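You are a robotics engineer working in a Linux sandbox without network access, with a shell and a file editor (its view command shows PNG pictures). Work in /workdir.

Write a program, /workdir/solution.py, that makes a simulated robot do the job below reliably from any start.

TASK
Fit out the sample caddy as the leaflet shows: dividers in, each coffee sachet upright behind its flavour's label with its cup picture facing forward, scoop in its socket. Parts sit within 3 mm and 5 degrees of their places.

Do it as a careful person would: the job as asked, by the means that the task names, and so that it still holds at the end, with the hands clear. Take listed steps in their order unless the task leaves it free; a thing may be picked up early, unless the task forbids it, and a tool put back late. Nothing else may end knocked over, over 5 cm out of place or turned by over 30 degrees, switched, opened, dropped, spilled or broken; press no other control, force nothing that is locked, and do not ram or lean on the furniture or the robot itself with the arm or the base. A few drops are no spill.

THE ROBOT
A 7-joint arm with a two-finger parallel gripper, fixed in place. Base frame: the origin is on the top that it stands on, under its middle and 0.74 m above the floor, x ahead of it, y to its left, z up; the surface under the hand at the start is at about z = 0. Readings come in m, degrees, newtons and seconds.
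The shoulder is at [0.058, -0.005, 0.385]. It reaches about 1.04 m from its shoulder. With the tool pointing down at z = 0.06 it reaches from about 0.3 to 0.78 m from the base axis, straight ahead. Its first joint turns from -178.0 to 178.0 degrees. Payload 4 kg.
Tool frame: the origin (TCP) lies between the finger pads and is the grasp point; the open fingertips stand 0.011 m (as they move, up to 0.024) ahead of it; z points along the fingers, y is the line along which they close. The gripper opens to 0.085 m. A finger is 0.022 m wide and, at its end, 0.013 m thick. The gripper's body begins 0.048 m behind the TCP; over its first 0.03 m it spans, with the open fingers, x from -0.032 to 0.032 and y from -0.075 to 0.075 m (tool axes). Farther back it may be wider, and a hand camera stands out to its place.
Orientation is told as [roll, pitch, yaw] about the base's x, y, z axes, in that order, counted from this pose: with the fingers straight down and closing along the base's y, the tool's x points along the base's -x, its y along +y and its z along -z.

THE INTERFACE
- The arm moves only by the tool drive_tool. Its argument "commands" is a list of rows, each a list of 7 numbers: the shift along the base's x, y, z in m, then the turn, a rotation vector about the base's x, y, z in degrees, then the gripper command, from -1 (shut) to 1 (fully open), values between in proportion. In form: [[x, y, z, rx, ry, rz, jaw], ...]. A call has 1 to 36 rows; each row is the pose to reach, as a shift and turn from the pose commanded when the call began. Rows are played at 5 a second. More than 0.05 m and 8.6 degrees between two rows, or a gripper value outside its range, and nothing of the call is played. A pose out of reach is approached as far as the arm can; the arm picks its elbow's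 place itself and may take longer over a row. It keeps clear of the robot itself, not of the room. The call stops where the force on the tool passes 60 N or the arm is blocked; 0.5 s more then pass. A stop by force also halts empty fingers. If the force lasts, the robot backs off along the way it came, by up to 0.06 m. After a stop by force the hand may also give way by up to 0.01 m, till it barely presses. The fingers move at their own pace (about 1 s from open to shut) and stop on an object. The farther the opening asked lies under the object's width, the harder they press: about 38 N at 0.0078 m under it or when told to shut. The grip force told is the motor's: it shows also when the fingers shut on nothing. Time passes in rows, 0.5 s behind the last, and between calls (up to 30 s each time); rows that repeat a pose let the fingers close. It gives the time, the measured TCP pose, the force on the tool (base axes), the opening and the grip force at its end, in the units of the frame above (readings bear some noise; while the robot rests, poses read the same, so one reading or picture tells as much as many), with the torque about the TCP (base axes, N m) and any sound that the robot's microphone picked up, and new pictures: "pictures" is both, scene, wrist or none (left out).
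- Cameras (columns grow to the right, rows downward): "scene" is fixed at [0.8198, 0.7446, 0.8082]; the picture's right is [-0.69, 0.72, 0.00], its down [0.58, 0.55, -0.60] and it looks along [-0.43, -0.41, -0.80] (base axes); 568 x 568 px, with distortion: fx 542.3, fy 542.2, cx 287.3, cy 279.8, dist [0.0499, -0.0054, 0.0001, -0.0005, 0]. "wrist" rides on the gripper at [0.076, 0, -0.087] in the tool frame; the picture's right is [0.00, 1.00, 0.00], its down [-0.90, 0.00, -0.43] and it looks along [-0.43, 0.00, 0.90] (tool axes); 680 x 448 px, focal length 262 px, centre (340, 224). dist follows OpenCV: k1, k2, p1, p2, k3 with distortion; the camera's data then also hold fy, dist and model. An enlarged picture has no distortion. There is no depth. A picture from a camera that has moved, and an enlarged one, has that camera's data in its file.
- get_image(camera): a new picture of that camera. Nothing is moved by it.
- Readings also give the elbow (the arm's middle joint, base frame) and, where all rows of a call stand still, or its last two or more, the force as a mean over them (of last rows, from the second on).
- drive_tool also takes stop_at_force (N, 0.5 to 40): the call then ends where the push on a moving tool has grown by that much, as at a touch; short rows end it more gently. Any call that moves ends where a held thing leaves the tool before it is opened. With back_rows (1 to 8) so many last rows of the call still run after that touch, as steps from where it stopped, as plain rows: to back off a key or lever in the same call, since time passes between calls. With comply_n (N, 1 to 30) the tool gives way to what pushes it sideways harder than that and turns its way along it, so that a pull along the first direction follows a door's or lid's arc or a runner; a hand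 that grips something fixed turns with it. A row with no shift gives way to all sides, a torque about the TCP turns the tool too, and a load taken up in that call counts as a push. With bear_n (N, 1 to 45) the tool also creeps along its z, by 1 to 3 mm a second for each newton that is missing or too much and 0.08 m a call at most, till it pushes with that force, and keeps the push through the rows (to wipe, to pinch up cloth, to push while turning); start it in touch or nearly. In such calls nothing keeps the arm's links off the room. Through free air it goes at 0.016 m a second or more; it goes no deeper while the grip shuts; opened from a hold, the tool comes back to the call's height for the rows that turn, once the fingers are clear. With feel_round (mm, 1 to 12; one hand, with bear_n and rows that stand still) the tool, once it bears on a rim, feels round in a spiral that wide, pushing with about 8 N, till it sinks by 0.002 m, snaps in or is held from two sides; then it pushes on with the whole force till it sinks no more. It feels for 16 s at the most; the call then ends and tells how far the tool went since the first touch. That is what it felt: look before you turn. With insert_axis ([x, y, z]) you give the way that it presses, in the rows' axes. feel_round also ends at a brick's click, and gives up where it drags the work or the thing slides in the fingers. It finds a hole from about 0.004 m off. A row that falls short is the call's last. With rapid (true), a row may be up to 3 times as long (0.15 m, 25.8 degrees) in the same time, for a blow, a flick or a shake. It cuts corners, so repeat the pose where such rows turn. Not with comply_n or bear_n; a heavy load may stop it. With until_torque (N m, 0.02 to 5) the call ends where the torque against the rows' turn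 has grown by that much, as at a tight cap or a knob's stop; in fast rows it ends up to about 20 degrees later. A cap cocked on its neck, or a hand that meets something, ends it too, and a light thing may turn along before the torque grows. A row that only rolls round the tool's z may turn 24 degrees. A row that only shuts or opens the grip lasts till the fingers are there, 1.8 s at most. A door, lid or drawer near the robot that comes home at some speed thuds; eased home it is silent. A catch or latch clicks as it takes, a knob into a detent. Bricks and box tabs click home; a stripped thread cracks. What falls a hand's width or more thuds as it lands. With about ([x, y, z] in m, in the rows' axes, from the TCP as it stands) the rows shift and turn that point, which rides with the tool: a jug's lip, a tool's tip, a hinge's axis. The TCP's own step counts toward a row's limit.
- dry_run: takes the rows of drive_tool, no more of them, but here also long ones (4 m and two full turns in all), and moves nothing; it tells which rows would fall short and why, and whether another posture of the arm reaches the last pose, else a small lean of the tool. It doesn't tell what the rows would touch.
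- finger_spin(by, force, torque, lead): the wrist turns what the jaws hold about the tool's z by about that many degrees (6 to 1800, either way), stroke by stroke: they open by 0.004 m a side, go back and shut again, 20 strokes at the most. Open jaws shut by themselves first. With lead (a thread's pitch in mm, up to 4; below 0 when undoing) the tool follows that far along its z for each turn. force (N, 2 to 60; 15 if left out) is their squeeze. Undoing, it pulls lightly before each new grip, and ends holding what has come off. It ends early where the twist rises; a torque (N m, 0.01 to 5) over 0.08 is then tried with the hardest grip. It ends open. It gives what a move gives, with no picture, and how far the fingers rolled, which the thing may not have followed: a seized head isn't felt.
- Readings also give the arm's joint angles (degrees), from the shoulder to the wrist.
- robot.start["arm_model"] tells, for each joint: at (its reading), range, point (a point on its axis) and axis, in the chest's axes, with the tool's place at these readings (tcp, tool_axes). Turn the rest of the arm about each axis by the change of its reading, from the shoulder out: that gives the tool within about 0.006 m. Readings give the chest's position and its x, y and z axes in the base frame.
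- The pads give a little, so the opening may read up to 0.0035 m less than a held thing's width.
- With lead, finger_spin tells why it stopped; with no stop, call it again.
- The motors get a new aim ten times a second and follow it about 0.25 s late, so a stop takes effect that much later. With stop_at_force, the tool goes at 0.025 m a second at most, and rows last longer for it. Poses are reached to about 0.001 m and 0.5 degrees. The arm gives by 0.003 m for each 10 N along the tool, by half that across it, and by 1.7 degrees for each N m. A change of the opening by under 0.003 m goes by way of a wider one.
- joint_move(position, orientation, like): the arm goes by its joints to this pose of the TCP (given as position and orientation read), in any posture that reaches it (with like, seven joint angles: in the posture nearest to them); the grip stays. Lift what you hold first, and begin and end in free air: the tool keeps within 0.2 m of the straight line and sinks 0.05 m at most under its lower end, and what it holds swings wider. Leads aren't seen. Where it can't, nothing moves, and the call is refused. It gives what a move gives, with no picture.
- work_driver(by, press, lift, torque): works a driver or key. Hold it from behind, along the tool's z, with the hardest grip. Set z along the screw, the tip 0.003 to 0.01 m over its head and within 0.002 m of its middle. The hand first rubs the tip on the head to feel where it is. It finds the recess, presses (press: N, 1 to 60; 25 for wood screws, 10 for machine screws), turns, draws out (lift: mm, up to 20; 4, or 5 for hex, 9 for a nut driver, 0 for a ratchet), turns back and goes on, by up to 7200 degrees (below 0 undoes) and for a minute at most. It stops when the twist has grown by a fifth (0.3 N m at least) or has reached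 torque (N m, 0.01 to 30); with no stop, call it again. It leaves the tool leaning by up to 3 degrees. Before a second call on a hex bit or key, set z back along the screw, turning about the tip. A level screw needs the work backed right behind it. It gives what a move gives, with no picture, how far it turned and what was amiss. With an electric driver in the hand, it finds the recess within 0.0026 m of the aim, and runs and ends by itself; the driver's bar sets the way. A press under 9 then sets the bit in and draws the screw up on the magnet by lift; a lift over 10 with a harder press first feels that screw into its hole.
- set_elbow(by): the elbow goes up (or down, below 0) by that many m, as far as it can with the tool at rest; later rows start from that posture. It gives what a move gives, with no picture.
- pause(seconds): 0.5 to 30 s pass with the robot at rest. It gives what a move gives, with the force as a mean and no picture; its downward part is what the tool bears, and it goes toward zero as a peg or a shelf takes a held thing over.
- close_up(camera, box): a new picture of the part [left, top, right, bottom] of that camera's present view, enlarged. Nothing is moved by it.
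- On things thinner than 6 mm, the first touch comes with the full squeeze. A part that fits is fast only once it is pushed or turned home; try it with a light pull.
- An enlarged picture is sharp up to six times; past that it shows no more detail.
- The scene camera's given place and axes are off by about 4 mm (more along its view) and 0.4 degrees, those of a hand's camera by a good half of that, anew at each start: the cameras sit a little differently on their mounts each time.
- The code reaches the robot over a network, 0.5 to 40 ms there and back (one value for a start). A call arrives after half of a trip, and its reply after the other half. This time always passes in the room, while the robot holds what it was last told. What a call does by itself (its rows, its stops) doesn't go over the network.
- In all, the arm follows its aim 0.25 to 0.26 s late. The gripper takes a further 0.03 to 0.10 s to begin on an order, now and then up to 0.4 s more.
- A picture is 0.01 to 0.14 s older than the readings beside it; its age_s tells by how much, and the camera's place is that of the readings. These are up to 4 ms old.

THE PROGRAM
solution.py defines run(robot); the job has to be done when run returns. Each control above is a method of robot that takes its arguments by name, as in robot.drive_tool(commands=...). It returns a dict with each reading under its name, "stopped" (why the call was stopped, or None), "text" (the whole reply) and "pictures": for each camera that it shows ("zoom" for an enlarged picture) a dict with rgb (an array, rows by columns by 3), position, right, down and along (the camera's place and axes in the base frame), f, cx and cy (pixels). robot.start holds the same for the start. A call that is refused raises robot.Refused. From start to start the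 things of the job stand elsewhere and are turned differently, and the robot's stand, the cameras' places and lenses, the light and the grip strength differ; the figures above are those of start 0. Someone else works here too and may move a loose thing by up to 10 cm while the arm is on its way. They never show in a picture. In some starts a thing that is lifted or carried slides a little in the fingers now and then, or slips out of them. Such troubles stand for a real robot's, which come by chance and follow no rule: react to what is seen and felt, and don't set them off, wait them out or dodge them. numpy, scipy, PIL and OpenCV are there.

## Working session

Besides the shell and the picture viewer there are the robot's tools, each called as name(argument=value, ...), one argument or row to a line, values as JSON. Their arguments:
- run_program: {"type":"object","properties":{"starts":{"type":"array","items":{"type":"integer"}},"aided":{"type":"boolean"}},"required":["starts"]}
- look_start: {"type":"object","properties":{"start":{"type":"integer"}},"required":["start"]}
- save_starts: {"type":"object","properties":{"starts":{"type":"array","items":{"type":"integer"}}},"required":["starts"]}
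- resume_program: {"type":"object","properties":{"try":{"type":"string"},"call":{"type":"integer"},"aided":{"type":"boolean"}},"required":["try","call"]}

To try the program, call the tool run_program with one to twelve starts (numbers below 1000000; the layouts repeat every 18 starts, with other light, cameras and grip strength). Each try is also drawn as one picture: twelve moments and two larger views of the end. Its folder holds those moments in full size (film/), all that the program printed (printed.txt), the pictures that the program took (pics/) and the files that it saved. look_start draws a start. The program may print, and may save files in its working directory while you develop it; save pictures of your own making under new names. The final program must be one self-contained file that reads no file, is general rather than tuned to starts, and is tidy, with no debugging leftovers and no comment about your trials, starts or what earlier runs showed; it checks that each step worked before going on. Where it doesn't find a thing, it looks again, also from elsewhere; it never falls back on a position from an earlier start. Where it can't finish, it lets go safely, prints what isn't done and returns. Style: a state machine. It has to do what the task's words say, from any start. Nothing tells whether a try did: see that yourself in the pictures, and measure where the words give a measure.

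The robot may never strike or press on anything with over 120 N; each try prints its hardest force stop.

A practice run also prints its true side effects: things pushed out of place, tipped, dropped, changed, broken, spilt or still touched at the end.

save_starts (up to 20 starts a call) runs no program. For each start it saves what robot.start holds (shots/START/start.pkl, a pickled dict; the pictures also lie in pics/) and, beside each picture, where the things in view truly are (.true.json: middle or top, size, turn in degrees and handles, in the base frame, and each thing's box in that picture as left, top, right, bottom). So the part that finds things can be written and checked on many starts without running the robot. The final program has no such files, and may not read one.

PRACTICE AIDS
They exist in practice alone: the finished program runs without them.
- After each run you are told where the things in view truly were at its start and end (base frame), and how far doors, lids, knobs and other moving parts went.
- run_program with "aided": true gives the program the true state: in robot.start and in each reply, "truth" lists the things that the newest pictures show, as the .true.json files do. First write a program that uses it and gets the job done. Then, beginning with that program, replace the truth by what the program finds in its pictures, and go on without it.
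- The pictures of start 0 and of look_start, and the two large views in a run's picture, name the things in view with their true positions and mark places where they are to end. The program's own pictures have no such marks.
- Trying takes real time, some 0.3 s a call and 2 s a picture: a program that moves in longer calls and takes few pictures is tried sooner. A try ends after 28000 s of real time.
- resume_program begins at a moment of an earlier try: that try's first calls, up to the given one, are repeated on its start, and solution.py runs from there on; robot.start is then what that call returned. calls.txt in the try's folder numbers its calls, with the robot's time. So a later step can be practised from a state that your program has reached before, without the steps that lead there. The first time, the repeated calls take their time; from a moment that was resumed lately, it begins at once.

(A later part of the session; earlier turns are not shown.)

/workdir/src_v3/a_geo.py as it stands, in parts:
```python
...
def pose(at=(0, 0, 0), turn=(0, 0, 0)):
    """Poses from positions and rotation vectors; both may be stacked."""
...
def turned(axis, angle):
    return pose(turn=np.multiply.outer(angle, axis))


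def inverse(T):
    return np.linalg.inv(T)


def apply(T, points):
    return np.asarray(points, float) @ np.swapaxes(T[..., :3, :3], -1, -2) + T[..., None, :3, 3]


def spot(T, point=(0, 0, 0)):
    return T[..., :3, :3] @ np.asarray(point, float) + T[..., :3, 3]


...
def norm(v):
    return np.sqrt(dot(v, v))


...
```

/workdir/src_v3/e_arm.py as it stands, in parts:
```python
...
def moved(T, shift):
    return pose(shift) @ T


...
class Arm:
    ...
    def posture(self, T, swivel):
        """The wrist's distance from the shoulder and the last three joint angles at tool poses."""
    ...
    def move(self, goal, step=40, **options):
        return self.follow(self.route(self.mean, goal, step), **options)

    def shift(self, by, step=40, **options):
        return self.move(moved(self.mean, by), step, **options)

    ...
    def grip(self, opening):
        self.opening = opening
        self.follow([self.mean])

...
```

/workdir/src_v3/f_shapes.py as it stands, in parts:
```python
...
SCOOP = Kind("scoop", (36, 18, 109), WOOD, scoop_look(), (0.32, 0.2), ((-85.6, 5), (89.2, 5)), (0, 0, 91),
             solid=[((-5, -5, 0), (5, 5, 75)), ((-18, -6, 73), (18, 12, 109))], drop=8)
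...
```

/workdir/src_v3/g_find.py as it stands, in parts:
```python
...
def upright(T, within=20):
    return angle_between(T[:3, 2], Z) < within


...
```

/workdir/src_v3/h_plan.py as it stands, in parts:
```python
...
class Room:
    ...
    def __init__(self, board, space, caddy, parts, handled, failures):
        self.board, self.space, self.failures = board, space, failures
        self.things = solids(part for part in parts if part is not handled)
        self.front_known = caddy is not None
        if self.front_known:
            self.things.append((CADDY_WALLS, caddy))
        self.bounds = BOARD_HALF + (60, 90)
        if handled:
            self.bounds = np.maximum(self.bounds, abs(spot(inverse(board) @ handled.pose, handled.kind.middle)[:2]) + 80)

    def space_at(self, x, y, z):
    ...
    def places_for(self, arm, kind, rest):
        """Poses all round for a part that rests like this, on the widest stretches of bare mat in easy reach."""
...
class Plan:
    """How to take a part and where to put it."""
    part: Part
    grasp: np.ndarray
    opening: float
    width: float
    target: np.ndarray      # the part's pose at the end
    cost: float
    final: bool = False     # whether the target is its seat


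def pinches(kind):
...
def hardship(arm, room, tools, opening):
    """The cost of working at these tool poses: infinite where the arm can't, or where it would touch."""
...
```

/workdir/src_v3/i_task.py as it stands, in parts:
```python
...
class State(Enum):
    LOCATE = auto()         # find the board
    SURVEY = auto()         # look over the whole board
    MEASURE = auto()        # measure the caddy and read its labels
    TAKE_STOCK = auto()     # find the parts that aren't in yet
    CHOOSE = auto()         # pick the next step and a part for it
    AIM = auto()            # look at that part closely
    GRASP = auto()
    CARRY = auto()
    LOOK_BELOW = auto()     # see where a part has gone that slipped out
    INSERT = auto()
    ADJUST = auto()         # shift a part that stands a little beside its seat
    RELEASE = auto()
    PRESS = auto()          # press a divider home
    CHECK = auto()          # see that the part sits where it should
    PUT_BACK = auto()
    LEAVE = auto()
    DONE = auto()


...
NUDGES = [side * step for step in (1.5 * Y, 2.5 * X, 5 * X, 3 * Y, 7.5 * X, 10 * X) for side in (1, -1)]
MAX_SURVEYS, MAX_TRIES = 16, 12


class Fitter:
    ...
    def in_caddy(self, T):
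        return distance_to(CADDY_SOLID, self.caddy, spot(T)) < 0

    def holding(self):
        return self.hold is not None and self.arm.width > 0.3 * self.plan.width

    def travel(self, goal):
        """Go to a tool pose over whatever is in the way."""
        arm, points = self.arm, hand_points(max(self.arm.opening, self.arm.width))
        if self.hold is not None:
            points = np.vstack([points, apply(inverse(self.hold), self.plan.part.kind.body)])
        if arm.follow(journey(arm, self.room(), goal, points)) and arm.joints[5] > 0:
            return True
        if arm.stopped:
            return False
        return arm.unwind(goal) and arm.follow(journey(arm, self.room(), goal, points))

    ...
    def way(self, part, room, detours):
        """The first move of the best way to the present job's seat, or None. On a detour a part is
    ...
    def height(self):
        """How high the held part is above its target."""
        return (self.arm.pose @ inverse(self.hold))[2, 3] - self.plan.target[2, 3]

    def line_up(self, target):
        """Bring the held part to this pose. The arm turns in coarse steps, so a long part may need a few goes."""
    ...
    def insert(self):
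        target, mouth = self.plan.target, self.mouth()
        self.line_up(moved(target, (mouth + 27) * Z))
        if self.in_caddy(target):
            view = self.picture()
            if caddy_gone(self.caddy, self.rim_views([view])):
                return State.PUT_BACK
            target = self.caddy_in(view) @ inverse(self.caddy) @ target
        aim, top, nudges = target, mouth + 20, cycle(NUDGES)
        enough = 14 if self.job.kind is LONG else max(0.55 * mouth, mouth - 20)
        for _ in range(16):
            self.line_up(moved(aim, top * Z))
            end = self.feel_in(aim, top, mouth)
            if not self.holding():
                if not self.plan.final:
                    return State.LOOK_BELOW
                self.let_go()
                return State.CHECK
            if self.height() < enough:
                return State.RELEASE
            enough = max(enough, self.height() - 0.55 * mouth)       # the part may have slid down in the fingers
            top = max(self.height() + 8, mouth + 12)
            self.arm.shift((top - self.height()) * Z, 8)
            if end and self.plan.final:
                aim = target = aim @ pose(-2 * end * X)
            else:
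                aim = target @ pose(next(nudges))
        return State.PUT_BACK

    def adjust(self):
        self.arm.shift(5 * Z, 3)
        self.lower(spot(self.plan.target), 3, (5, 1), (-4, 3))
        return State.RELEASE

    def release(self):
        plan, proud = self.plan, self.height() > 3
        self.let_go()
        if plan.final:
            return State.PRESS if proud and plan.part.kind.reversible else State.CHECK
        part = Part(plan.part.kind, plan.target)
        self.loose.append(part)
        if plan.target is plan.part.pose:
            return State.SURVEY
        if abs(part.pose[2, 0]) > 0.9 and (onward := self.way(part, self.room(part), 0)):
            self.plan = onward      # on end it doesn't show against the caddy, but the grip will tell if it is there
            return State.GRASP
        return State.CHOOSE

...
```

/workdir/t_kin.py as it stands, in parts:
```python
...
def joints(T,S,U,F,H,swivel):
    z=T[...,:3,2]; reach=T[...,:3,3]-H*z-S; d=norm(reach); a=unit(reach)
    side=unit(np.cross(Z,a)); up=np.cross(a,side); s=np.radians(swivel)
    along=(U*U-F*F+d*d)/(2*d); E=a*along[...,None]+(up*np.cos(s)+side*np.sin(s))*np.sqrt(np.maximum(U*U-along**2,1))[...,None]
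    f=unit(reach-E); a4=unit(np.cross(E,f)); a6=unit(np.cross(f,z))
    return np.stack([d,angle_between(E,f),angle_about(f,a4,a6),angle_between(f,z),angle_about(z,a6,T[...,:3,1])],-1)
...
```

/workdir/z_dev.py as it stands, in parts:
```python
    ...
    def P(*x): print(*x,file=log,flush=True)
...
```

```bash
cd /workdir && cat src/a_geo.py src/f_shapes.py && cat z_dev.py z_inj1.py z_mode.py dev.sh build.sh
```

```text
"""Fit out the sample caddy: dividers, sachets behind their labels, scoop.

Lengths are in mm and angles in degrees. A pose is a 4 x 4 matrix in the base frame.
The frame of a part has its origin in the middle of its foot, x along it, y from its
front to its back and z up.
"""
from collections import Counter
from copy import copy
from dataclasses import dataclass, replace
from enum import Enum, auto
from itertools import cycle, islice

import cv2
import numpy as np
from scipy.ndimage import distance_transform_edt, gaussian_filter1d
from scipy.optimize import least_squares
from scipy.spatial.transform import Rotation

# ---------------------------------------------------------------------------- geometry

X, Y, Z = np.eye(3)


def pose(at=(0, 0, 0), turn=(0, 0, 0)):
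    """Poses from positions and rotation vectors; both may be stacked."""
    at, turn = np.broadcast_arrays(np.asarray(at, float), np.asarray(turn, float))
    T = np.zeros(at.shape[:-1] + (4, 4))
    R = Rotation.from_rotvec(np.radians(turn.reshape(-1, 3))).as_matrix()
    T[..., :3, :3], T[..., :3, 3], T[..., 3, 3] = R.reshape(at.shape + (3,)), at, 1
    return T


def turned(axis, angle):
    return pose(turn=np.multiply.outer(angle, axis))


def inverse(T):
    return np.linalg.inv(T)


def apply(T, points):
    return np.asarray(points, float) @ np.swapaxes(T[..., :3, :3], -1, -2) + T[..., None, :3, 3]


def spot(T, point=(0, 0, 0)):
    return T[..., :3, :3] @ np.asarray(point, float) + T[..., :3, 3]


def turn_of(T):
    return Rotation.from_matrix(T[..., :3, :3]).as_rotvec(degrees=True)


def dot(a, b):
    return np.einsum("...i,...i", a, b)


def norm(v):
    return np.sqrt(dot(v, v))


def unit(v):
    return v / np.maximum(norm(v), 1e-9)[..., None]


def wrap(angle, period=360):
    return (angle + period / 2) % period - period / 2


def heading(v):
    return np.degrees(np.arctan2(v[..., 1], v[..., 0]))


def angle_about(axis, a, b):
    return np.degrees(np.arctan2(dot(axis, np.cross(a, b)), dot(a, b) - dot(a, axis) * dot(b, axis)))


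def angle_between(a, b):
    return np.degrees(np.arccos(np.clip(dot(unit(a), unit(b)), -1, 1)))


def grid(*axes):
    return np.stack(np.meshgrid(*axes, indexing="ij"), -1).reshape(-1, len(axes)).astype(float)


def span(low, high, step):
    return np.linspace(low, high, int(np.ceil(abs(high - low) / step)) + 1)


# ---------------------------------------------------------------------------- the things

def rim_look(tone, x, y, z, step):
    """The edges of a level rectangle with these ranges of x and y."""
    return np.vstack([look for k, side in enumerate((-1, 1)) for look in (
        marks(tone, grid(span(x[0] + 4, x[1] - 4, step), [y[k]], [z]), side * Y),
        marks(tone, grid([x[k]], span(y[0] + 4, y[1] - 4, step / 2), [z]), side * X))])


def divider_look(tone, length, slots, slot_heights):
    half = length / 2
    along = span(-half + 5, half - 5, length / 12)
    look = [marks(tone, grid(along, [0], [32, 46]))]
    for side in (-1, 1):
        look += [marks(WOOD, grid(along, [2 * side], [56]), unit(side * Y + Z), depth=3),
                 marks(WOOD, grid(along[::2], [2 * side], [0]), unit(side * Y - Z), depth=3),
                 marks(WOOD, grid([half * side], [0], span(20, 55, 5)), side * X),
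                 marks(WOOD, grid(np.array(slots) - 2.5 * side, [0], slot_heights), side * X)]
    return np.vstack(look)


def on_face(side, xs, heights):
    """Points on a sachet's front (-1) or back (1)."""
    points = grid(xs, [side], heights)
    points[:, 1] *= np.interp(points[:, 2], (20, 58, 86), (8.8, 5.8, 0.8)) * np.sqrt(1 - (points[:, 0] / 35) ** 2)
    return points


def sachet_look(tone):
    along = span(-30, 30, 7.5)
    look = [marks(tone, on_face(-1, along[1:-1], [63, 81]), face=-Y, telling=True),
            marks(PAPER, on_face(1, along[2:-2], [62, 69, 76]), face=Y, telling=True)]
    for side in (-1, 1):
        look += [marks(tone, on_face(side, along[::2], [94]), face=side * Y),
                 marks(PAPER, on_face(side, [-22, 22], [35, 50]), face=side * Y),
                 marks(tone, grid(along, [0], [100]), unit(Z - side * Y), side * Y),
                 marks(tone, grid([34 * side], [0], span(62, 97, 5)), side * X, depth=3.5),
                 marks(PAPER, grid([34 * side], [0], [20, 35, 50]), side * X),
                 marks(PAPER, grid(along, [0], [100]), side * Y, depth=0),
                 marks(PAPER, grid([34 * side], [-0.3, 0, 0.3], [100]), side * X)]
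    return np.vstack(look)


def belly_look(tone):
    """More of a sachet's look, which a rack would hide or which tells little while it stands."""
    along = span(-30, 30, 7.5)
    return np.vstack([look for side, band in ((-1, 58), (1, 88)) for look in (
        marks(tone, on_face(side, along, [band]), -Z, side * Y),
        marks(PAPER, on_face(side, along, [0]), -Z, side * Y),
        marks(PAPER, on_face(side, [-24, -8, 8, 24], [8, 22]), face=side * Y))])


def scoop_look():
    def circle(count):
        return turned(Y, np.arange(count) * 360 / count)[:, :3, 0]

    dome = np.vstack([circle(count) * np.cos(up) + Y * np.sin(up)
                      for count, up in ((20, 0), (16, 0.4), (12, 0.8), (8, 1.2), (1, np.pi / 2))])
    around = np.tile(circle(8)[:, [0, 2, 1]], (5, 1))
    handle = 5 * around + np.outer(np.repeat(span(4, 68, 16), 8), Z)
    return np.vstack([marks(WOOD, BOWL + 18 * dome, dome), marks(WOOD, BOWL + 17 * circle(20), -Y),
                      marks(WOOD, handle, around, depth=5), marks(WOOD, grid([-2, 0, 2], [0], [0]), -Z),
                      marks(WOOD, grid([0], [0], span(10, 100, 10)))])


def slots_look():
    """The slots of a long divider, which show dark against other wood."""
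    return np.vstack([marks(LIT, grid([-38 - 2.5 * side, 38 - 2.5 * side], [0], span(33, 53, 5)), side * X)
                      for side in (-1, 1)])


def crest_look(tone, length):
    """The top edge of a divider, which is what tells it from the caddy's own wood."""
    along = span(-length / 2 + 6, length / 2 - 6, length / 20)
    return np.vstack([marks(tone, grid(along, [2 * side], [56]), side * Y, depth=2) for side in (-1, 1)])


@dataclass(eq=False)
class Kind:
    """A sort of part."""
    name: str
    size: tuple
    tone: int
    look: np.ndarray
    usual: tuple            # the scores of its look on the mat and of its crest in the caddy
    lying: tuple            # tilt and lift of the part on its back and on its front
    anchor: tuple           # a point that has its tone from every side
    crest: np.ndarray = None        # what shows of it in the caddy
    more: np.ndarray = None         # what else shows of it when it has fallen
    solid: list = None      # boxes that enclose it, as (low corner, high corner)
    reversible: bool = False
    drop: float = 0         # it may be let go this far above its seat

    def __post_init__(self):
        self.length, thickness, self.height = self.size
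        corner = np.array([self.length / 2, thickness / 2, 0])
        self.solid = self.solid or [(-corner, corner + self.height * Z)]
        self.crest = self.look[self.look[:, 2] > 58] if self.crest is None else self.crest
        self.whole = self.look if self.more is None else np.vstack([self.look, self.more])
        self.middle = self.height / 2 * Z
        self.lookalikes = pose(self.middle) @ turned(Y if self.reversible else Z, [0, 180]) @ pose(-self.middle)
        self.body = np.vstack([grid(*(span(a, b, 12) for a, b in zip(*box))) for box in self.solid])
        self.rests = np.array([np.eye(4), *(pose(lift * Z, tilt * X) for tilt, lift in self.lying)])


BOWL = np.array([0.0, -6.0, 91.0])      # the middle of the scoop's rim
FLAT = ((-90, 2), (90, 2))
LONG = Kind("long divider", (229, 4, 56), WOOD, divider_look(WOOD, 229, (-38, 38), (35, 43, 51)), (0.4, 0.14),
            FLAT, (0, 0, 28), crest_look(LIT, 229), slots_look(), reversible=True)
SHORT = Kind("short divider", (73, 4, 56), BROWN, divider_look(BROWN, 73, (-13, 13), (5, 13, 21)), (0.22, 0.22),
             FLAT, (0, 0, 38), crest_look(BROWN, 73), reversible=True, drop=20)
POUCH = [((-34, -9, 0), (34, 9, 58)), ((-34, -5, 58), (34, 5, 78)), ((-34, -3, 78), (34, 3, 100))]
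SACHETS = [Kind(f"{flavour} sachet", (68, 18, 100), tone, sachet_look(tone), (0.18, 0.14),
                ((-92, 9.5), (92, 9.5)), (0, 0, 94), more=belly_look(tone), solid=POUCH)
           for flavour, tone in (("medium roast", ORANGE), ("chocolate", BROWN), ("vanilla nut", BLUE))]
LETTERING = on_face(-1, span(-31, 31, 1), span(64, 96, 2))
SCOOP = Kind("scoop", (36, 18, 109), WOOD, scoop_look(), (0.32, 0.2), ((-85.6, 5), (89.2, 5)), (0, 0, 91),
             solid=[((-5, -5, 0), (5, 5, 75)), ((-18, -6, 73), (18, 12, 109))], drop=8)

BOARD_HALF = np.array([357.5, 157.5])
BOARD_TOP = 8
RACK, CLUTTER = 22, 40      # the heights of the racks' cleats and of the tallest fitting on the mat
BOARD_LOOK = np.vstack([rim_look(MAT, BOARD_HALF[0] * np.array([-1, 1]), BOARD_HALF[1] * np.array([-1, 1]), 0, 50),
                        marks(MAT, grid(span(-300, 300, 150), [-100, 0, 100], [0]))])

# The caddy's origin is on the mat, under the middle of its box; the labels face -y.
FLOOR, RIM, SOCKET_TOP = 6, 51, 42
CADDY_RIM = rim_look(WOOD, (-121, 121), (-44, 44), RIM, 5)
CADDY_LOOK = np.vstack([CADDY_RIM[::3], rim_look(WOOD, (121, 153), (-16, 16), SOCKET_TOP, 8),
                        marks(WOOD, grid([-90, -30, 30, 90, 126, 148], [-11, 11], [SOCKET_TOP]))])
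CADDY_SOLID = [((-121, -44, 0), (121, 44, RIM)), ((121, -16, 0), (153, 16, SOCKET_TOP))]
CADDY_WALLS = [((-121, -44, 0), (121, -37, RIM)), ((-121, 37, 0), (121, 44, RIM)), ((-121, -44, 0), (121, 44, FLOOR)),
               ((-121, -44, 0), (-112, 44, RIM)), ((112, -44, 0), (121, 44, RIM)), CADDY_SOLID[1]]
COLUMNS, ROWS = (-76, 0, 76), (26, 0, -26)
SOCKET = (137, 0, FLOOR)
ON_END = np.array([pose((x, 51, 0), 5 * X) @ pose(LONG.length / 2 * Z, facing * Z) @ turned(Y, end) @ pose(-LONG.middle)
                   for x in (-20, 20) for facing in (0, 180) for end in (-90, 90)])


@dataclass(eq=False)
class Part:
    kind: Kind
    pose: np.ndarray

    def lumps(self):
        """The corners of each of its boxes."""
        return [apply(self.pose, grid(*zip(*box))) for box in self.kind.solid]


@dataclass(eq=False)
class Job:
    """One step of the leaflet: a kind of part and its seat in the caddy."""
    kind: Kind
    seat: np.ndarray
    where: str
    done: bool = False
    tries: int = 0


def leaflet_steps(labels):
    jobs = [Job(LONG, pose((0, y, FLOOR)), where) for y, where in ((13, "back grooves"), (-13, "front grooves"))]
    jobs += [Job(SHORT, pose((x, 0, FLOOR), 90 * Z), where) for x, where in ((-38, "left slots"), (38, "right slots"))]
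    jobs += [Job(kind, pose((x, y, FLOOR)), f"{row} row") for y, row in zip(ROWS, ("back", "middle", "front"))
             for x, kind in zip(COLUMNS, labels)]
    return jobs + [Job(SCOOP, pose(SOCKET), "socket")]




import pickle, time as _time, traceback
def run(robot):
    np.set_printoptions(suppress=True, precision=1, linewidth=200)
    log=open('log.txt','w'); shots=[]; last={'r':robot.start,'n':0,'truth':robot.start.get('truth')}
    def P(*x): print(*x,file=log,flush=True)
    class Spy:
        start=robot.start; Refused=robot.Refused
        def __getattr__(s,name):
            def call(**k):
                r=getattr(robot,name)(**k); last['n']+=1
                if 'position' in r: last['r']=r
                if r.get('pictures'): last['truth']=r.get('truth')
                if (r.get('stopped') and 'stop_at_force' not in k) or 'out of reach' in r['text'] or name=='joint_move' or r.get('sound'): P('    !',name,last['n'],r.get('stopped'),r.get('sound'),r['text'][:150] if 'out of reach' in r['text'] else '',np.array(r['joint angles']))
                return r
            return call
    f=Fitter(Spy()); G=globals(); now={'s':None}
    def rel(B,T): E=inverse(B)@T; return np.r_[spot(E),heading(E[:3,0]),angle_between(T[:3,2],Z)]
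    def true(kind,T):
        c=spot(T,(0,3*(kind is SCOOP),kind.height/2)); l=[t for t in last['truth'] or [] if kind.name in t['name']]
        if not l: return ''
        t=min(l,key=lambda t:norm(1000*np.array(t['centre'])-c)); return 'true-est',(1000*np.array(t['centre'])-c)@T[:3,:3],round(float(wrap(t['yaw']-heading(T[:3,0]),180 if kind.reversible else 360)),1),t['tilt']
    pic=f.picture
    def picture():
        v=pic(); shots.append(dict(n=last['n'],state=now['s'],width=f.arm.width,tool=f.arm.pose,truth=last['truth'],job=f.jobs.index(f.job) if f.job else None,part=f.plan and (f.plan.part.kind.name,f.plan.part.pose),hold=f.hold,done=[j.done for j in f.jobs])); return v
    f.picture=picture
    fi=f.feel_in
    def feel_in(aim,top,mouth):
        n=last['n']; e=fi(aim,top,mouth); R=f.plan.target[:3,:3]
        P('      low',rel(f.plan.target,f.arm.pose@inverse(f.hold))[:3],'aim',(spot(aim)-spot(f.plan.target))[:2]@R[:2,:2],'end',int(e),'calls',last['n']-n,'F',f.arm.force@R,'' if f.holding() else 'LOST')
        return e
    f.feel_in=feel_in
    state=State.LOCATE
    G['LAST']=lambda:last
    if 'inject' in G: inject(f,P)
    try:
        while state is not State.DONE:
            now['s']=state.name; t=_time.process_time(); before=f.plan and f.plan.part.pose; new=getattr(f,state.name.lower())(); x=[]
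            if state is State.MEASURE and f.caddy is not None: x=[rel(f.board,f.caddy),spot(f.mount),turn_of(f.mount)*10]
            if state is State.TAKE_STOCK: shots[-1]['loose']=[(p.kind.name,p.pose) for p in f.loose]; x=['|%s %s %.1f'%(p.kind.name[:3],rel(f.board,p.pose).round().astype(int).tolist(),quality(p.kind,p.pose,f.views)) for p in f.loose]
            if state is State.CHOOSE and f.job: x=[f.job.kind.name,f.job.where]+([] if not f.plan or f.plan.final else ['detour',rel(f.board,f.plan.target)])
            if state is State.AIM and f.plan: p=f.plan.part; x=[rel(f.board,p.pose),'moved',rel(before,p.pose)[[0,1,3]],*true(p.kind,p.pose),'lean',round(angle_between((p.pose@f.plan.grasp)[:3,2],-Z)),'cost',round(f.plan.cost)]
            if state in (State.GRASP,State.CARRY): x=['w %.1f'%f.arm.width,np.array(f.arm.joints).round()]
            if state is State.CHECK: x=[*true(f.job.kind,f.caddy@f.job.seat),*(['ADJ',rel(f.plan.target,f.plan.part.pose)] if new is State.GRASP else [])]
            P('%s>%s #%d t%.0f cpu%.0f'%(state.name,new.name,last['n'],last['r']['time'],_time.process_time()-t),*x); state=new
        if 'truth' in robot.start and f.jobs:
            now['s']='END'; f.look([spot(f.caddy,(0,-60,300))],[spot(f.caddy,(0,0,50))]); t=last['truth']+robot.get_image(camera='scene')['truth']
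            cad=[x for x in t if 'sample caddy' in x['name']][0]; C=pose(1000*np.array(cad['centre']))@turned(Z,cad['yaw'])@pose((-16,0,-26)); out=[]
            for j in f.jobs:
                T=C@j.seat; c=spot(T,(0,3*(j.kind is SCOOP),j.kind.height/2)); l=[x for x in t if j.kind.name in x['name']]
                if not l: out.append('MISSING '+j.kind.name); continue
                x=min(l,key=lambda x:norm(1000*np.array(x['centre'])-c)); e=norm(1000*np.array(x['centre'])-c); a=max(abs(wrap(x['yaw']-heading(T[:3,0]),180 if j.kind.reversible else 360)),x['tilt'])
                out.append('%s%.1f/%.0f'%('BAD-' if e>3 or a>5 else '',e,a))
            P('FINAL',*out,'rss',__import__('resource').getrusage(0).ru_maxrss//1000,'caddy',rel(f.board,C))
    except Exception:
        P(traceback.format_exc()); raise
    finally:
        pickle.dump(dict(shots=shots,board=f.board,caddy=f.caddy,mount=f.mount,mat=f.space,gain=f.gain),open('dev.pkl','wb'))

def inject(f,P):
    carry=f.carry; rng=np.random.default_rng(int(abs(f.arm.at[0])*10)); seen=set()
    r=f.robot.pause(seconds=1); P(list(r),r['text'])
    def c():
        s=carry()
        if s is State.INSERT and f.plan.final and f.job not in seen:
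            seen.add(f.job); o=np.array([rng.choice([-1,1])*rng.uniform(2,8),rng.uniform(-1,1),-rng.uniform(0,7)]); f.hold=pose(o)@f.hold; P('   inject',o)
        return s
    f.carry=c
    ts=f.take_stock
    def t():
        for j in f.jobs[7:13]: j.tries=99
        return ts()
    f.take_stock=t
SEED=2; LATE=0.35; TILT=1
def PICK(rng,J): return [J[2+rng.integers(2)],J[4+rng.integers(3)],J[7+rng.integers(3)],J[10+rng.integers(3)],J[13]], []
cd /workdir; ./build.sh src/[a-i]_*.py ${1:-z_dev.py}
#!/bin/bash
# usage: build.sh files... -> solution.py
cat "$@" > /workdir/solution.py && python3 -m py_compile /workdir/solution.py && wc -l /workdir/solution.py
```

```bash
cd /workdir && cat sum.sh dl.sh lg.sh t_slides.py; ls; ls runs 2>/dev/null | tail -5
```

```text
#!/bin/bash
# usage: sum.sh NNN -> one digest per start
for d in /workdir/runs/$1_start*; do l=$d/log.txt; echo "== $(basename $d) surveys $(grep -c 'SURVEY>' $l) lows $(grep -c ' low ' $l) press $(grep -c 'PRESS>' $l) $(tail -2 $l | grep -o 'DONE.*')"; cat $d/printed.txt; grep -h "FINAL\|  ! \|LOST\|Traceback\|>SURVEY\|>PUT_BACK\|ADJ \|Error" $l | grep -v "LOCATE>SURVEY #1 " | cut -c1-170; done
#!/bin/bash
# usage: dl.sh NNN -> what happened from each drop or loss to the next finished job
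for d in /workdir/runs/$1_start*; do echo "== $(basename $d)"; /workdir/lg.sh $(basename $d) | awk '/DROP|LOOK_BELOW|>SURVEY|Traceback/{on=1} on{print} /^CHECK>CHOOSE/{on=0} /^FINAL/{if(!on)print}' | grep -v "^RELEASE>CH\|^GRASP>CARRY\|^CARRY>INSERT\|^INSERT>REL\|^CARRY>LOOK\|^LEAVE\|^PRESS>CH" | sed 's/ cpu[0-9] / /; s/BAD-[0-9][0-9][0-9]*[.][0-9]\/[0-9]*/-/g; s/ lean/ ln/; s/ calls [0-9]* F.*//' | cut -c1-160; done
#!/bin/bash
# usage: lg.sh RUN [from] -> compact log
tail -n +${2:-1} /workdir/runs/$1/log.txt | grep -v "^SURVEY>MEASURE\|^MEASURE>TAKE\|^LOCATE>" | sed 's/^\(TAKE_STOCK>CHOOSE[^|]*\)|.*/\1/; s/  */ /g' | cut -c1-190
exec(open('dev.py').read())
n=0; runs=0
for f in sorted(glob.glob('runs/*/dev.pkl')):
    d=pickle.load(open(f,'rb')); out=[]; m=0
    for s in d['shots']:
        if s.get('state')=='INSERT' and s.get('hold') is not None and s.get('truth') and s.get('part'):
            kind=KINDS[s['part'][0]]; T=s['tool']@inverse(s['hold']); l=[t for t in s['truth'] if kind.name in t['name']]
            if not l: continue
            c=spot(T,(0,3*(kind is SCOOP),kind.height/2)); t=min(l,key=lambda t:norm(1000*np.array(t['centre'])-c)); e=(1000*np.array(t['centre'])-c)@T[:3,:3]; m+=1
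            if norm(e)>3 or t['tilt']>2: out.append((s['n'],kind.name[:5],e.round(1).tolist(),t['tilt']))
    n+=m; runs+=m>0
    if out: print(f.split('/')[1],m,out)
print(n,runs)
__pycache__
bank.pkl
base.py
build.sh
calib0.py
dev.py
dev.sh
dl.sh
ex3.py
ex4.py
ex5.py
ex6.py
ex7.py
ex8.py
ex9.py
explore1.py
explore2.py
lay.py
lg.sh
m_motion.py
mont.py
montage.py
mount0.npy
par.sh
pics
run_stray.sh
runs
shots
solution.py
src
src_v1
src_v2
src_v3
start0
sum.sh
t_bank.py
t_board.py
t_board2.py
t_check.py
t_drops.py
t_find.py
t_kin.py
t_slides.py
t_stock.py
t_stray.py
t_surv.py
t_way.py
t_way2.py
t_way3.py
t_ways.py
t_x.py
tools.py
w_stray.py
z_dev.py
z_drop.py
z_drop2.py
z_exp1.py
z_inj1.py
z_mode.py
z_peek.py
034_start127
034_start129
034_start133
034_start149
034_start155
```

```bash
cd /workdir && python3 t_slides.py 2>&1 | tail -40 | cut -c1-260; ./lg.sh 034_start133 | head -70
```

```text
014_start14 15 [(271, 'vanil', [2.0, 0.3, -0.8], 4), (360, 'scoop', [-0.2, 0.2, -5.4], 1)]
016_start39 14 [(158, 'vanil', [1.1, -0.4, -3.8], 0)]
016_start53 6 [(292, 'choco', [-0.7, 0.4, -4.1], 3)]
022_start43 14 [(276, 'vanil', [0.4, 0.1, -5.9], 0)]
022_start53 14 [(34, 'long ', [-0.9, 0.0, -6.6], 0), (207, 'choco', [-0.9, -0.1, -4.3], 0), (245, 'mediu', [0.8, -0.0, -6.8], 2)]
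023_start54 12 [(444, 'long ', [-9.5, 0.1, 8.8], 5), (550, 'long ', [-9.8, 0.2, 13.6], 1), (1059, 'short', [-3.9, -0.6, 14.2], 0), (1184, 'short', [-5.3, -0.0, 3.7], 17)]
023_start61 15 [(278, 'mediu', [3.1, 0.7, -4.0], 0), (309, 'choco', [-4.2, 0.2, 0.4], 0), (359, 'vanil', [2.3, -1.2, -4.2], 1), (423, 'mediu', [-2.5, 1.6, 0.7], 0), (454, 'choco', [4.0, 0.2, -0.1], 0)]
024_start57 15 [(277, 'short', [-1.0, 0.5, -3.2], 1), (279, 'short', [-0.6, 0.3, -3.2], 1)]
025_start54 8 [(35, 'long ', [4.5, -0.1, -5.7], 0), (103, 'short', [3.2, -0.2, -2.0], 0), (130, 'short', [-4.1, 1.0, -1.0], 0), (182, 'mediu', [-4.1, -1.4, -5.3], 0), (214, 'choco', [-3.8, 0.2, -2.9], 0), (244, 'vanil', [-6.0, -0.9, -1.3], 0), (288, 'scoop', [
025_start58 8 [(35, 'long ', [8.0, -0.2, -3.0], 0), (89, 'long ', [-5.1, 0.6, -5.4], 0), (134, 'short', [7.5, -0.8, -6.1], 1), (188, 'short', [7.3, -1.4, -3.1], 0), (225, 'mediu', [-3.2, 0.5, -0.5], 0), (250, 'choco', [-7.6, -0.9, -0.2], 0), (299, 'vanil', [-7
025_start60 8 [(35, 'long ', [4.7, 1.0, -5.0], 0), (81, 'long ', [6.1, -0.8, -2.6], 0), (124, 'short', [6.2, -0.9, -4.0], 0), (166, 'short', [-6.2, 0.6, -2.6], 0), (212, 'mediu', [1.8, 0.5, -3.4], 0), (237, 'choco', [1.7, -0.5, -4.3], 0), (261, 'vanil', [6.2, 
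025_start62 8 [(35, 'long ', [6.8, 0.3, -5.2], 0), (82, 'long ', [2.6, -0.1, -4.7], 0), (121, 'short', [2.9, 0.1, -1.3], 0), (148, 'short', [-3.1, -0.6, -1.3], 0), (183, 'mediu', [-7.0, 0.3, -5.7], 1), (227, 'choco', [-6.5, 0.1, -1.0], 0), (266, 'vanil', [-5.9
026_start64 14 [(144, 'choco', [0.0, 0.1, -5.1], 0), (201, 'choco', [-0.2, -0.1, -6.7], 1)]
029_start100 8 [(35, 'long ', [-0.1, 0.5, -5.2], 0)]
030_start110 4 [(170, 'short', [-0.1, -0.2, -10.8], 0)]
030_start112 4 [(156, 'short', [-0.7, 0.0, -4.2], 0)]
031_start116 4 [(79, 'long ', [0.8, -0.6, -6.8], 0)]
032_start118 16 [(143, 'short', [-2.4, -0.5, -8.7], 4), (998, 'scoop', [-0.1, -11.9, 0.1], 6), (1129, 'scoop', [-1.7, -0.1, -4.3], 4)]
032_start119 3 [(35, 'long ', [1.3, 0.2, -6.1], 1)]
032_start120 11 [(198, 'short', [-0.5, 3.0, -0.8], 1)]
033_start125 14 [(280, 'vanil', [1.2, 0.3, -4.6], 0)]
034_start126 14 [(322, 'mediu', [0.7, 0.3, -6.6], 1)]
034_start127 14 [(105, 'short', [-0.0, 0.1, -5.9], 0), (382, 'scoop', [-0.1, 0.3, -3.4], 0)]
034_start129 14 [(107, 'short', [0.1, 0.4, -3.3], 1)]
034_start133 15 [(66, 'long ', [-2.8, -0.5, -15.7], 5)]
034_start149 15 [(222, 'vanil', [0.9, 0.2, -6.5], 1), (507, 'scoop', [0.8, -0.1, 5.5], 0)]
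034_start155 15 [(203, 'vanil', [0.8, -0.3, -14.1], 1)]
676 61
TAKE_STOCK>CHOOSE #24 t32 cpu20 
CHOOSE>AIM #24 t32 cpu0 long divider back grooves
AIM>GRASP #26 t56 cpu0 [ -2.8 66.9 0. -179.8 0. ] moved [0.2 0.1 0.1] true-est [-1.2 -0.5 -0. ] 0.0 0 lean 12 cost 26
GRASP>CARRY #30 t64 cpu0 w 3.9 [ 66. 54. 42. 117. -59. 48. 17.]
CARRY>INSERT #32 t68 cpu0 w 3.9 [ 79. 50. 50. 97. -48. 67. -10.]
 low [ 0.8 -0. 0.9] aim [0. 0.] end 0 calls 13 F [ 0.1 -0.5 0.4] 
INSERT>RELEASE #51 t90 cpu0
RELEASE>CHECK #53 t92 cpu0
CHECK>CHOOSE #55 t96 cpu0 true-est [0.8 0.2 0. ] 0.0 0
CHOOSE>AIM #55 t96 cpu0 long divider front grooves
AIM>GRASP #58 t103 cpu0 [ -2.8 116.9 0. -179.7 0. ] moved [ 0. -0.2 0.1] true-est [-1. -0.4 0. ] -0.1 0 lean 12 cost 30
GRASP>CARRY #62 t111 cpu0 w 3.8 [ 60. 53. 42. 122. -61. 45. 27.]
CARRY>INSERT #64 t116 cpu0 w 3.8 [ 79. 52. 49. 93. -49. 68. -13.]
 low [ 0.5 0.1 36.1] aim [0. 0.2] end -1 calls 3 F [2.4 0.3 0.1] 
 low [ 2. 1. 50.] aim [2. 0.2] end 1 calls 4 F [-1.9 0.2 3.3] 
 low [-0. 0.2 43.2] aim [0. 0.2] end 1 calls 7 F [-1.3 -1. 0.4] 
 low [-0.8 1. 41.3] aim [-2. 0.2] end 0 calls 10 F [-0.8 -0.2 5.1] 
 low [-0.1 1.2 41.2] aim [-2. 1.7] end 0 calls 12 F [-1.5 -0.3 6.1] 
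 low [-0.5 -0.3 40.7] aim [-2. -1.3] end 0 calls 9 F [-0. 0.9 5.5] 
 low [-0.7 1. 41.6] aim [0.5 0.2] end 1 calls 4 F [-2.4 -0.7 1.3] 
 low [-1. 0.7 41. ] aim [-1.5 0.2] end -1 calls 3 F [3.1 0.2 1.8] 
 low [ 0.9 0.1 38.1] aim [0.5 0.2] end 0 calls 5 F [-0.6 0.1 8.1] 
 low [-1.6 0.7 38.1] aim [-2. 0.2] end 0 calls 5 F [-0.3 -0.6 6. ] 
 low [ 5.3 0.3 39. ] aim [5.5 0.2] end 1 calls 3 F [-2.5 1.2 3.1] 
 low [ 3.9 -0. 38.6] aim [3.5 0.2] end 0 calls 5 F [-0.4 -0.1 5.7] 
 low [-1.4 0.7 37.7] aim [-1.5 0.2] end 0 calls 4 F [-0.5 -0.3 6. ] 
 low [ 3. 4. 38.7] aim [3.5 3.2] end 0 calls 5 F [-0.9 -0. 5.7] 
 low [ 3.9 -2. 38.6] aim [ 3.5 -2.8] end 0 calls 5 F [-0.8 -0.2 8.3] 
 low [10.5 0.2 39.3] aim [11. 0.1] end 1 calls 3 F [-1.9 -0.6 1.7] 
INSERT>PUT_BACK #194 t265 cpu1
PUT_BACK>CARRY #194 t265 cpu0
CARRY>INSERT #196 t269 cpu0 w 3.8 [ 58. 41. 38. 122. -44. 45. 12.]
 low [ 0.7 0.5 27. ] aim [0. 0.] end 0 calls 4 F [-0.4 1.5 7.9] 
 low [ 0.4 2.5 26.5] aim [-0. 1.5] end 0 calls 4 F [-0.2 0.3 7.7] 
 low [-0.4 -1.8 26.9] aim [ 0. -1.5] end 0 calls 4 F [0.1 0.2 5.3] 
 low [ 2.9 0.4 26.8] aim [2.5 0. ] end 0 calls 4 F [-0.2 1.1 5.1] 
 low [-2.2 0.4 26.5] aim [-2.5 -0. ] end 0 calls 5 F [-0.6 1.2 7.1] 
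 low [ 5.2 1.1 26.7] aim [5. 0.] end 0 calls 4 F [-0.9 0.5 5.3] 
 low [-5.1 0.4 16.3] aim [-5. -0.] end 0 calls 4 F [-0.9 0.3 5.3] 
 low [ 0.6 4.9 14.6] aim [-0. 3.] end 0 calls 3 F [ 0.1 -1. 0.7] 
INSERT>RELEASE #245 t323 cpu0
RELEASE>SURVEY #247 t325 cpu0
TAKE_STOCK>CHOOSE #270 t358 cpu34 
CHOOSE>SURVEY #270 t358 cpu1 long divider front grooves detour [ 1.9 114.5 0. 179.9 0. ]
TAKE_STOCK>CHOOSE #293 t422 cpu10 
CHOOSE>AIM #293 t422 cpu0 long divider front grooves detour [-52.9 -33.7 114.1 -89.9 90. ]
AIM>GRASP #301 t441 cpu2 [ 3.4 148.6 18.5 -179.8 91. ] moved [-0.1 -0.7 -0. ] true-est [-1. 2. -0.7] -0.1 90 lean 45 cost 474
GRASP>SURVEY #305 t451 cpu0 w 72.4 [ 11. 67. -16. 74. -1. 82. -23.]
TAKE_STOCK>CHOOSE #328 t484 cpu16 
CHOOSE>AIM #328 t484 cpu0 long divider front grooves detour [-52.1 -33.9 114.1 -90.1 90. ]
AIM>CHOOSE #336 t510 cpu2
CHOOSE>SURVEY #336 t510 cpu1 long divider front grooves
TAKE_STOCK>CHOOSE #360 t557 cpu16 
CHOOSE>AIM #360 t557 cpu0 long divider front grooves detour [-52. -35. 114.1 -90. 90. ]
AIM>GRASP #368 t581 cpu2 [ 4.5 147.4 18.7 -180. 91.5] moved [-0.1 -0.8 -0.2] true-est [-1.1 2. -0.9] -0.1 90 lean 37 cost 433
GRASP>CARRY #373 t593 cpu0 w 56.4 [ 60. 85. 68. 96. -66. 99. -148.]
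CARRY>INSERT #376 t602 cpu0 w 56.4 [ 58. 48. 56. 137. -99. 82. -19.]
 low [ 0.8 0.9 -0.8] aim [0. 0.] end 0 calls 4 F [ 0.7 -0.7 1.2] 
INSERT>RELEASE #382 t611 cpu0
RELEASE>GRASP #384 t614 cpu0
 ! drive_tool 385 None None time: 618.4
position: [0.3103, 0.3183, 0.2613]
orientation: [-6.8, -37.5, 57.9]
force: [-0.9, -0.1, -0.4]
torque: [0.0, 0.02, 0.05]
width: 0.0244
fing [ 77.5 13.3 25.5 145. -176.5 14.9 -2.7]
 ! drive_tool 386 None None time: 621.5
position: [0.3096, 0.318, 0.3327]
orientation: [-7.0, -37.4, 57.8]
```

```bash
cd /workdir && python3 - <<'EOF'
import re
p='src/i_task.py'; s=open(p).read()
def rep(a,b):
    global s
    assert s.count(a)==1,(a,s.count(a)); s=s.replace(a,b)
rep("""    INSERT = auto()
""","""    INSERT = auto()
    REGRIP = auto()         # take a new grip on a part that won't go in
""")
rep("""            points = np.vstack([points, apply(inverse(self.hold), self.plan.part.kind.body)])
""","""            body = apply(inverse(self.hold), self.plan.part.kind.body)
            points = np.vstack([points, body, body + SLIDE * Z])
""")
rep("""MAX_SURVEYS, MAX_TRIES = 16, 12
""","""SLIDE = 8       # room left for a held part to slide toward the fingertips
MAX_SURVEYS, MAX_TRIES = 16, 12
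""")
rep("""        for _ in range(16):
            self.line_up(moved(aim, top * Z))
""","""        may_regrip = self.plan.width < 6 and upright(target, 1) and not self.plan.regripped
        for _ in range(5 if may_regrip else 16):
            self.line_up(moved(aim, top * Z))
""")
rep("""            enough = max(enough, self.height() - 0.55 * mouth)       # the part may have slid down in the fingers
""","")
rep("""                aim = target @ pose(next(nudges))
        return State.PUT_BACK
""","""                aim = target @ pose(next(nudges))
        return State.REGRIP if may_regrip else State.PUT_BACK

    def regrip(self):
        \"\"\"The part may have slid or turned in the fingers: stand it on the mat and slip them down over it.\"\"\"
        arm, room, kind = self.arm, self.room(), self.plan.part.kind
        self.plan.regripped = True
        arm.shift(40 * Z, 20)
        tools = room.places_for(arm, kind, np.eye(4)) @ self.hold
        if not len(tools):
            return State.CARRY
        costs = hardship(arm, room, tools, self.plan.opening) + norm(spot(tools) - arm.at) / 10
        costs += abs(arm.posture(tools, 0)[3] - arm.joints[6]) / 4
        tool = tools[costs.argmin()]
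        if costs.min() < np.inf and self.travel(moved(tool, 45 * Z)) and self.holding():
            arm.move(moved(tool, -4 * Z), 4, stop_at_force=6)
            arm.grip(arm.width + 5)
            arm.move(tool, 3, stop_at_force=3)
            arm.grip(0)
        return State.CARRY
""")
rep("""        if abs(part.pose[2, 0]) > 0.9 and (onward := self.way(part, self.room(part), 0)):
            self.plan = onward      # on end it doesn't show against the caddy, but the grip will tell if it is there
""","""        at_caddy = abs(part.pose[2, 0]) > 0.9 or self.in_caddy(part.pose)
        if at_caddy and (onward := self.way(part, self.room(part), 0)):
            self.plan = onward      # it hardly shows against the caddy's wood, but the grip will tell if it is there
""")
open(p,'w').write(s)
p='src/h_plan.py'; s=open(p).read()
rep("""    final: bool = False     # whether the target is its seat
""","""    final: bool = False     # whether the target is its seat
    regripped: bool = False
""")
rep("""            self.bounds = np.maximum(self.bounds, abs(spot(inverse(board) @ handled.pose, handled.kind.middle)[:2]) + 80)
""","""            middle = spot(inverse(board) @ handled.pose, handled.kind.middle)
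            self.bounds = np.maximum(self.bounds, abs(middle[:2]) + 80)
""")
open(p,'w').write(s)
EOF
cat > z_inj2.py <<'EOF'

def inject(f,P):
    grasp=f.grasp; rng=np.random.default_rng(int(abs(f.arm.at[0])*10)); seen=set()
    def g():
        plan=f.plan
        if plan.final and f.job not in seen and plan.part.kind is not SCOOP:
            seen.add(f.job); nominal=plan.grasp; up=rng.uniform(9,14) if plan.part.kind.reversible else rng.uniform(8,11); a=rng.choice([-1,1])*rng.uniform(3,6)
            tip=spot(nominal,(0,0,20)); off=pose(up*Z)@pose(tip)@turned(Y,a)@pose(-tip)
            plan.grasp=off@nominal; s=grasp(); plan.grasp=nominal
            if f.hold is not None: f.hold=inverse(off)@f.hold
            P('   inject %.1f %.1f'%(up,a)); return s
        return grasp()
    f.grasp=g
    ts=f.take_stock
    def t():
        for j in f.jobs[7:13]: j.tries=99
        return ts()
    f.take_stock=t
EOF
grep -n "def upright" -A4 src/g_find.py; ./build.sh src/[a-i]_*.py z_inj2.py z_dev.py
```

```text
6:def upright(T, within=20):
7-    return angle_between(T[:3, 2], Z) < within
8-
9-
10-def search(look, tone, anchor, clear, places, views, turns):
1714 /workdir/solution.py
```

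run_program(
  starts=[140,141,142,144],
  aided=true,
)

```text
start 140: the program ran to its end; ended at 584 s after 385 calls; force stops 0; side effects: none; picture: runs/035_start140/film.png
truly, at the start (base frame, m): long divider middle [0.295, 0.44, 0.036], turned 90.0 degrees; long divider middle [0.245, 0.44, 0.036], turned 90.0 degrees; short divider middle [0.43, 0.135, 0.036], turned -180.0 degrees; short divider middle [0.29, 0.135, 0.036], turned -180.0 degrees; medium roast sachet middle [0.25, 0.235, 0.058], turned 90.0 degrees; medium roast sachet middle [0.415, 0.655, 0.058], turned 90.0 degrees; medium roast sachet middle [0.415, 0.235, 0.058], turned -90.0 degrees; chocolate sachet middle [0.47, 0.235, 0.058], turned 90.0 degrees; chocolate sachet middle [0.36, 0.655, 0.058], turned -90.0 degrees; chocolate sachet middle [0.305, 0.235, 0.058], turned 90.0 degrees; vanilla nut sachet middle [0.36, 0.235, 0.058], turned 90.0 degrees; vanilla nut sachet middle [0.305, 0.655, 0.058], turned 90.0 degrees; vanilla nut sachet middle [0.47, 0.655, 0.058], turned 90.0 degrees; coffee scoop middle [0.407, 0.75, 0.063], turned 90.0 degrees
truly, at the end (base frame, m): long divider middle [0.422, 0.436, 0.042], turned 90.0 degrees; long divider middle [0.448, 0.434, 0.042], turned 90.0 degrees; short divider middle [0.435, 0.473, 0.042], turned 178.0 degrees; short divider middle [0.435, 0.397, 0.042], turned 178.0 degrees; medium roast sachet middle [0.41, 0.357, 0.064], turned 90.0 degrees; medium roast sachet middle [0.415, 0.655, 0.058], turned 90.0 degrees; medium roast sachet middle [0.415, 0.235, 0.058], turned -90.0 degrees; chocolate sachet middle [0.409, 0.436, 0.064], turned 90.0 degrees; chocolate sachet middle [0.36, 0.655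, 0.058], turned -90.0 degrees; chocolate sachet middle [0.305, 0.235, 0.058], turned 90.0 degrees; vanilla nut sachet middle [0.36, 0.235, 0.058], turned 90.0 degrees; vanilla nut sachet middle [0.409, 0.512, 0.064], turned 90.0 degrees; vanilla nut sachet middle [0.47, 0.655, 0.058], turned 90.0 degrees; coffee scoop middle [0.431, 0.573, 0.069], turned 90.0 degrees; sample caddy middle [0.435, 0.451, 0.034], turned 90.0 degrees; caddy board middle [0.36, 0.44, 0.019], turned 90.0 degrees

start 141: the program ran to its end; ended at 715 s after 472 calls; force stops 0; side effects: none; picture: runs/035_start141/film.png
truly, at the start (base frame, m): long divider middle [0.295, 0.44, 0.036], turned 90.0 degrees; long divider middle [0.245, 0.44, 0.036], turned 90.0 degrees; short divider middle [0.43, 0.135, 0.036], turned -180.0 degrees; short divider middle [0.29, 0.135, 0.036], turned -180.0 degrees; medium roast sachet middle [0.25, 0.235, 0.058], turned 90.0 degrees; medium roast sachet middle [0.415, 0.655, 0.058], turned 90.0 degrees; medium roast sachet middle [0.415, 0.235, 0.058], turned -90.0 degrees; chocolate sachet middle [0.47, 0.235, 0.058], turned 90.0 degrees; chocolate sachet middle [0.36, 0.655, 0.058], turned -90.0 degrees; chocolate sachet middle [0.305, 0.235, 0.058], turned 90.0 degrees; vanilla nut sachet middle [0.36, 0.235, 0.058], turned 90.0 degrees; vanilla nut sachet middle [0.305, 0.655, 0.058], turned 90.0 degrees; vanilla nut sachet middle [0.47, 0.655, 0.058], turned 90.0 degrees; coffee scoop middle [0.407, 0.75, 0.063], turned 90.0 degrees; sample caddy middle [0.435, 0.451, 0.034], turned 90.0 degrees; caddy board middle [0.36, 0.44, 0.019], turned 90.0 degrees
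truly, at the end (base frame, m): long divider middle [0.421, 0.454, 0.046], turned 90.0 degrees; long divider middle [0.447, 0.456, 0.046], turned 90.0 degrees; short divider middle [0.434, 0.493, 0.047], turned -177.0 degrees; short divider middle [0.434, 0.417, 0.045], turned -178.0 degrees; medium roast sachet middle [0.25, 0.235, 0.058], turned 90.0 degrees; medium roast sachet middle [0.415, 0.655, 0.058], turned 90.0 degrees; medium roast sachet middle [0.408, 0.379, 0.065], turned 91.0 degrees; chocolate sachet middle [0.409, 0.454, 0.068], turned 91.0 degrees; chocolate sachet middle [0.36, 0.655, 0.058], turned -90.0 degrees; chocolate sachet middle [0.305, 0.235, 0.058], turned 90.0 degrees; vanilla nut sachet middle [0.36, 0.235, 0.058], turned 90.0 degrees; vanilla nut sachet middle [0.41, 0.532, 0.07], turned 90.0 degrees; vanilla nut sachet middle [0.47, 0.655, 0.058], turned 90.0 degrees; coffee scoop middle [0.43, 0.59, 0.077], turned 91.0 degrees; sample caddy middle [0.434, 0.471, 0.038], turned 90.0 degrees; caddy board middle [0.36, 0.44, 0.019], turned 90.0 degrees

start 142: the program ran to its end; ended at 673 s after 446 calls; force stops 0; side effects: none; picture: runs/035_start142/film.png
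truly, at the start (base frame, m): long divider middle [0.295, 0.44, 0.036], turned 90.0 degrees; long divider middle [0.245, 0.44, 0.036], turned 90.0 degrees; short divider middle [0.43, 0.135, 0.036], turned -180.0 degrees; short divider middle [0.29, 0.135, 0.036], turned -180.0 degrees; medium roast sachet middle [0.25, 0.235, 0.058], turned 90.0 degrees; medium roast sachet middle [0.415, 0.655, 0.058], turned 90.0 degrees; medium roast sachet middle [0.415, 0.235, 0.058], turned -90.0 degrees; chocolate sachet middle [0.47, 0.235, 0.058], turned 90.0 degrees; chocolate sachet middle [0.36, 0.655, 0.058], turned -90.0 degrees; chocolate sachet middle [0.305, 0.235, 0.058], turned 90.0 degrees; vanilla nut sachet middle [0.36, 0.235, 0.058], turned 90.0 degrees; vanilla nut sachet middle [0.305, 0.655, 0.058], turned 90.0 degrees; vanilla nut sachet middle [0.47, 0.655, 0.058], turned 90.0 degrees; coffee scoop middle [0.407, 0.75, 0.063], turned 90.0 degrees
truly, at the end (base frame, m): long divider middle [0.421, 0.435, 0.042], turned 90.0 degrees; long divider middle [0.447, 0.435, 0.042], turned 90.0 degrees; short divider middle [0.434, 0.473, 0.042], turned 178.0 degrees; short divider middle [0.434, 0.397, 0.042], turned 180.0 degrees; medium roast sachet middle [0.407, 0.359, 0.064], turned 90.0 degrees; medium roast sachet middle [0.415, 0.655, 0.058], turned 90.0 degrees; medium roast sachet middle [0.415, 0.235, 0.058], turned -90.0 degrees; chocolate sachet middle [0.408, 0.436, 0.064], turned 90.0 degrees; chocolate sachet middle [0.36, 0.655, 0.058], turned -90.0 degrees; chocolate sachet middle [0.305, 0.235, 0.058], turned 90.0 degrees; vanilla nut sachet middle [0.36, 0.235, 0.058], turned 90.0 degrees; vanilla nut sachet middle [0.408, 0.513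, 0.064], turned 90.0 degrees; vanilla nut sachet middle [0.47, 0.655, 0.058], turned 90.0 degrees; coffee scoop middle [0.431, 0.572, 0.069], turned 91.0 degrees; sample caddy middle [0.434, 0.451, 0.034], turned 90.0 degrees; caddy board middle [0.36, 0.44, 0.019], turned 90.0 degrees

start 144: the program ran to its end; ended at 1865 s after 1364 calls; force stops 0; side effects: none; picture: runs/035_start144/film.png
truly, at the start (base frame, m): long divider middle [0.41, 0.295, 0.036], turned 180.0 degrees; long divider middle [0.41, 0.245, 0.036], turned 180.0 degrees; short divider middle [0.715, 0.43, 0.036], turned -90.0 degrees; short divider middle [0.715, 0.29, 0.036], turned -90.0 degrees; medium roast sachet middle [0.615, 0.25, 0.058], turned 180.0 degrees; medium roast sachet middle [0.195, 0.415, 0.058], turned 180.0 degrees; medium roast sachet middle [0.615, 0.415, 0.058], turned 0.0 degrees; chocolate sachet middle [0.615, 0.47, 0.058], turned 180.0 degrees; chocolate sachet middle [0.195, 0.36, 0.058], turned 0.0 degrees; chocolate sachet middle [0.615, 0.305, 0.058], turned 180.0 degrees; vanilla nut sachet middle [0.615, 0.36, 0.058], turned 180.0 degrees; vanilla nut sachet middle [0.195, 0.305, 0.058], turned 180.0 degrees; vanilla nut sachet middle [0.195, 0.47, 0.058], turned 180.0 degrees; coffee scoop middle [0.1, 0.407, 0.063], turned 180.0 degrees; caddy leaflet middle [0.43, 0.073, 0.133], turned 178.0 degrees; caddy board middle [0.41, 0.36, 0.019], turned 180.0 degrees
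truly, at the end (base frame, m): long divider middle [0.382, 0.422, 0.046], turned -180.0 degrees; long divider middle [0.383, 0.447, 0.046], turned -180.0 degrees; short divider middle [0.345, 0.434, 0.047], turned 89.0 degrees; short divider middle [0.421, 0.434, 0.045], turned 91.0 degrees; medium roast sachet middle [0.459, 0.409, 0.065], turned 179.0 degrees; medium roast sachet middle [0.195, 0.415, 0.058], turned 180.0 degrees; medium roast sachet middle [0.615, 0.415, 0.058], turned 0.0 degrees; chocolate sachet middle [0.615, 0.47, 0.058], turned 180.0 degrees; chocolate sachet middle [0.195, 0.36, 0.058], turned 0.0 degrees; chocolate sachet middle [0.381, 0.409, 0.068], turned -180.0 degrees; vanilla nut sachet middle [0.306, 0.41, 0.071], turned -179.0 degrees; vanilla nut sachet middle [0.195, 0.305, 0.058], turned 180.0 degrees; vanilla nut sachet middle [0.195, 0.47, 0.058], turned 180.0 degrees; coffee scoop middle [0.247, 0.431, 0.077], turned -180.0 degrees; sample caddy middle [0.366, 0.434, 0.038], turned -180.0 degrees; caddy board middle [0.41, 0.36, 0.019], turned 180.0 degrees
```

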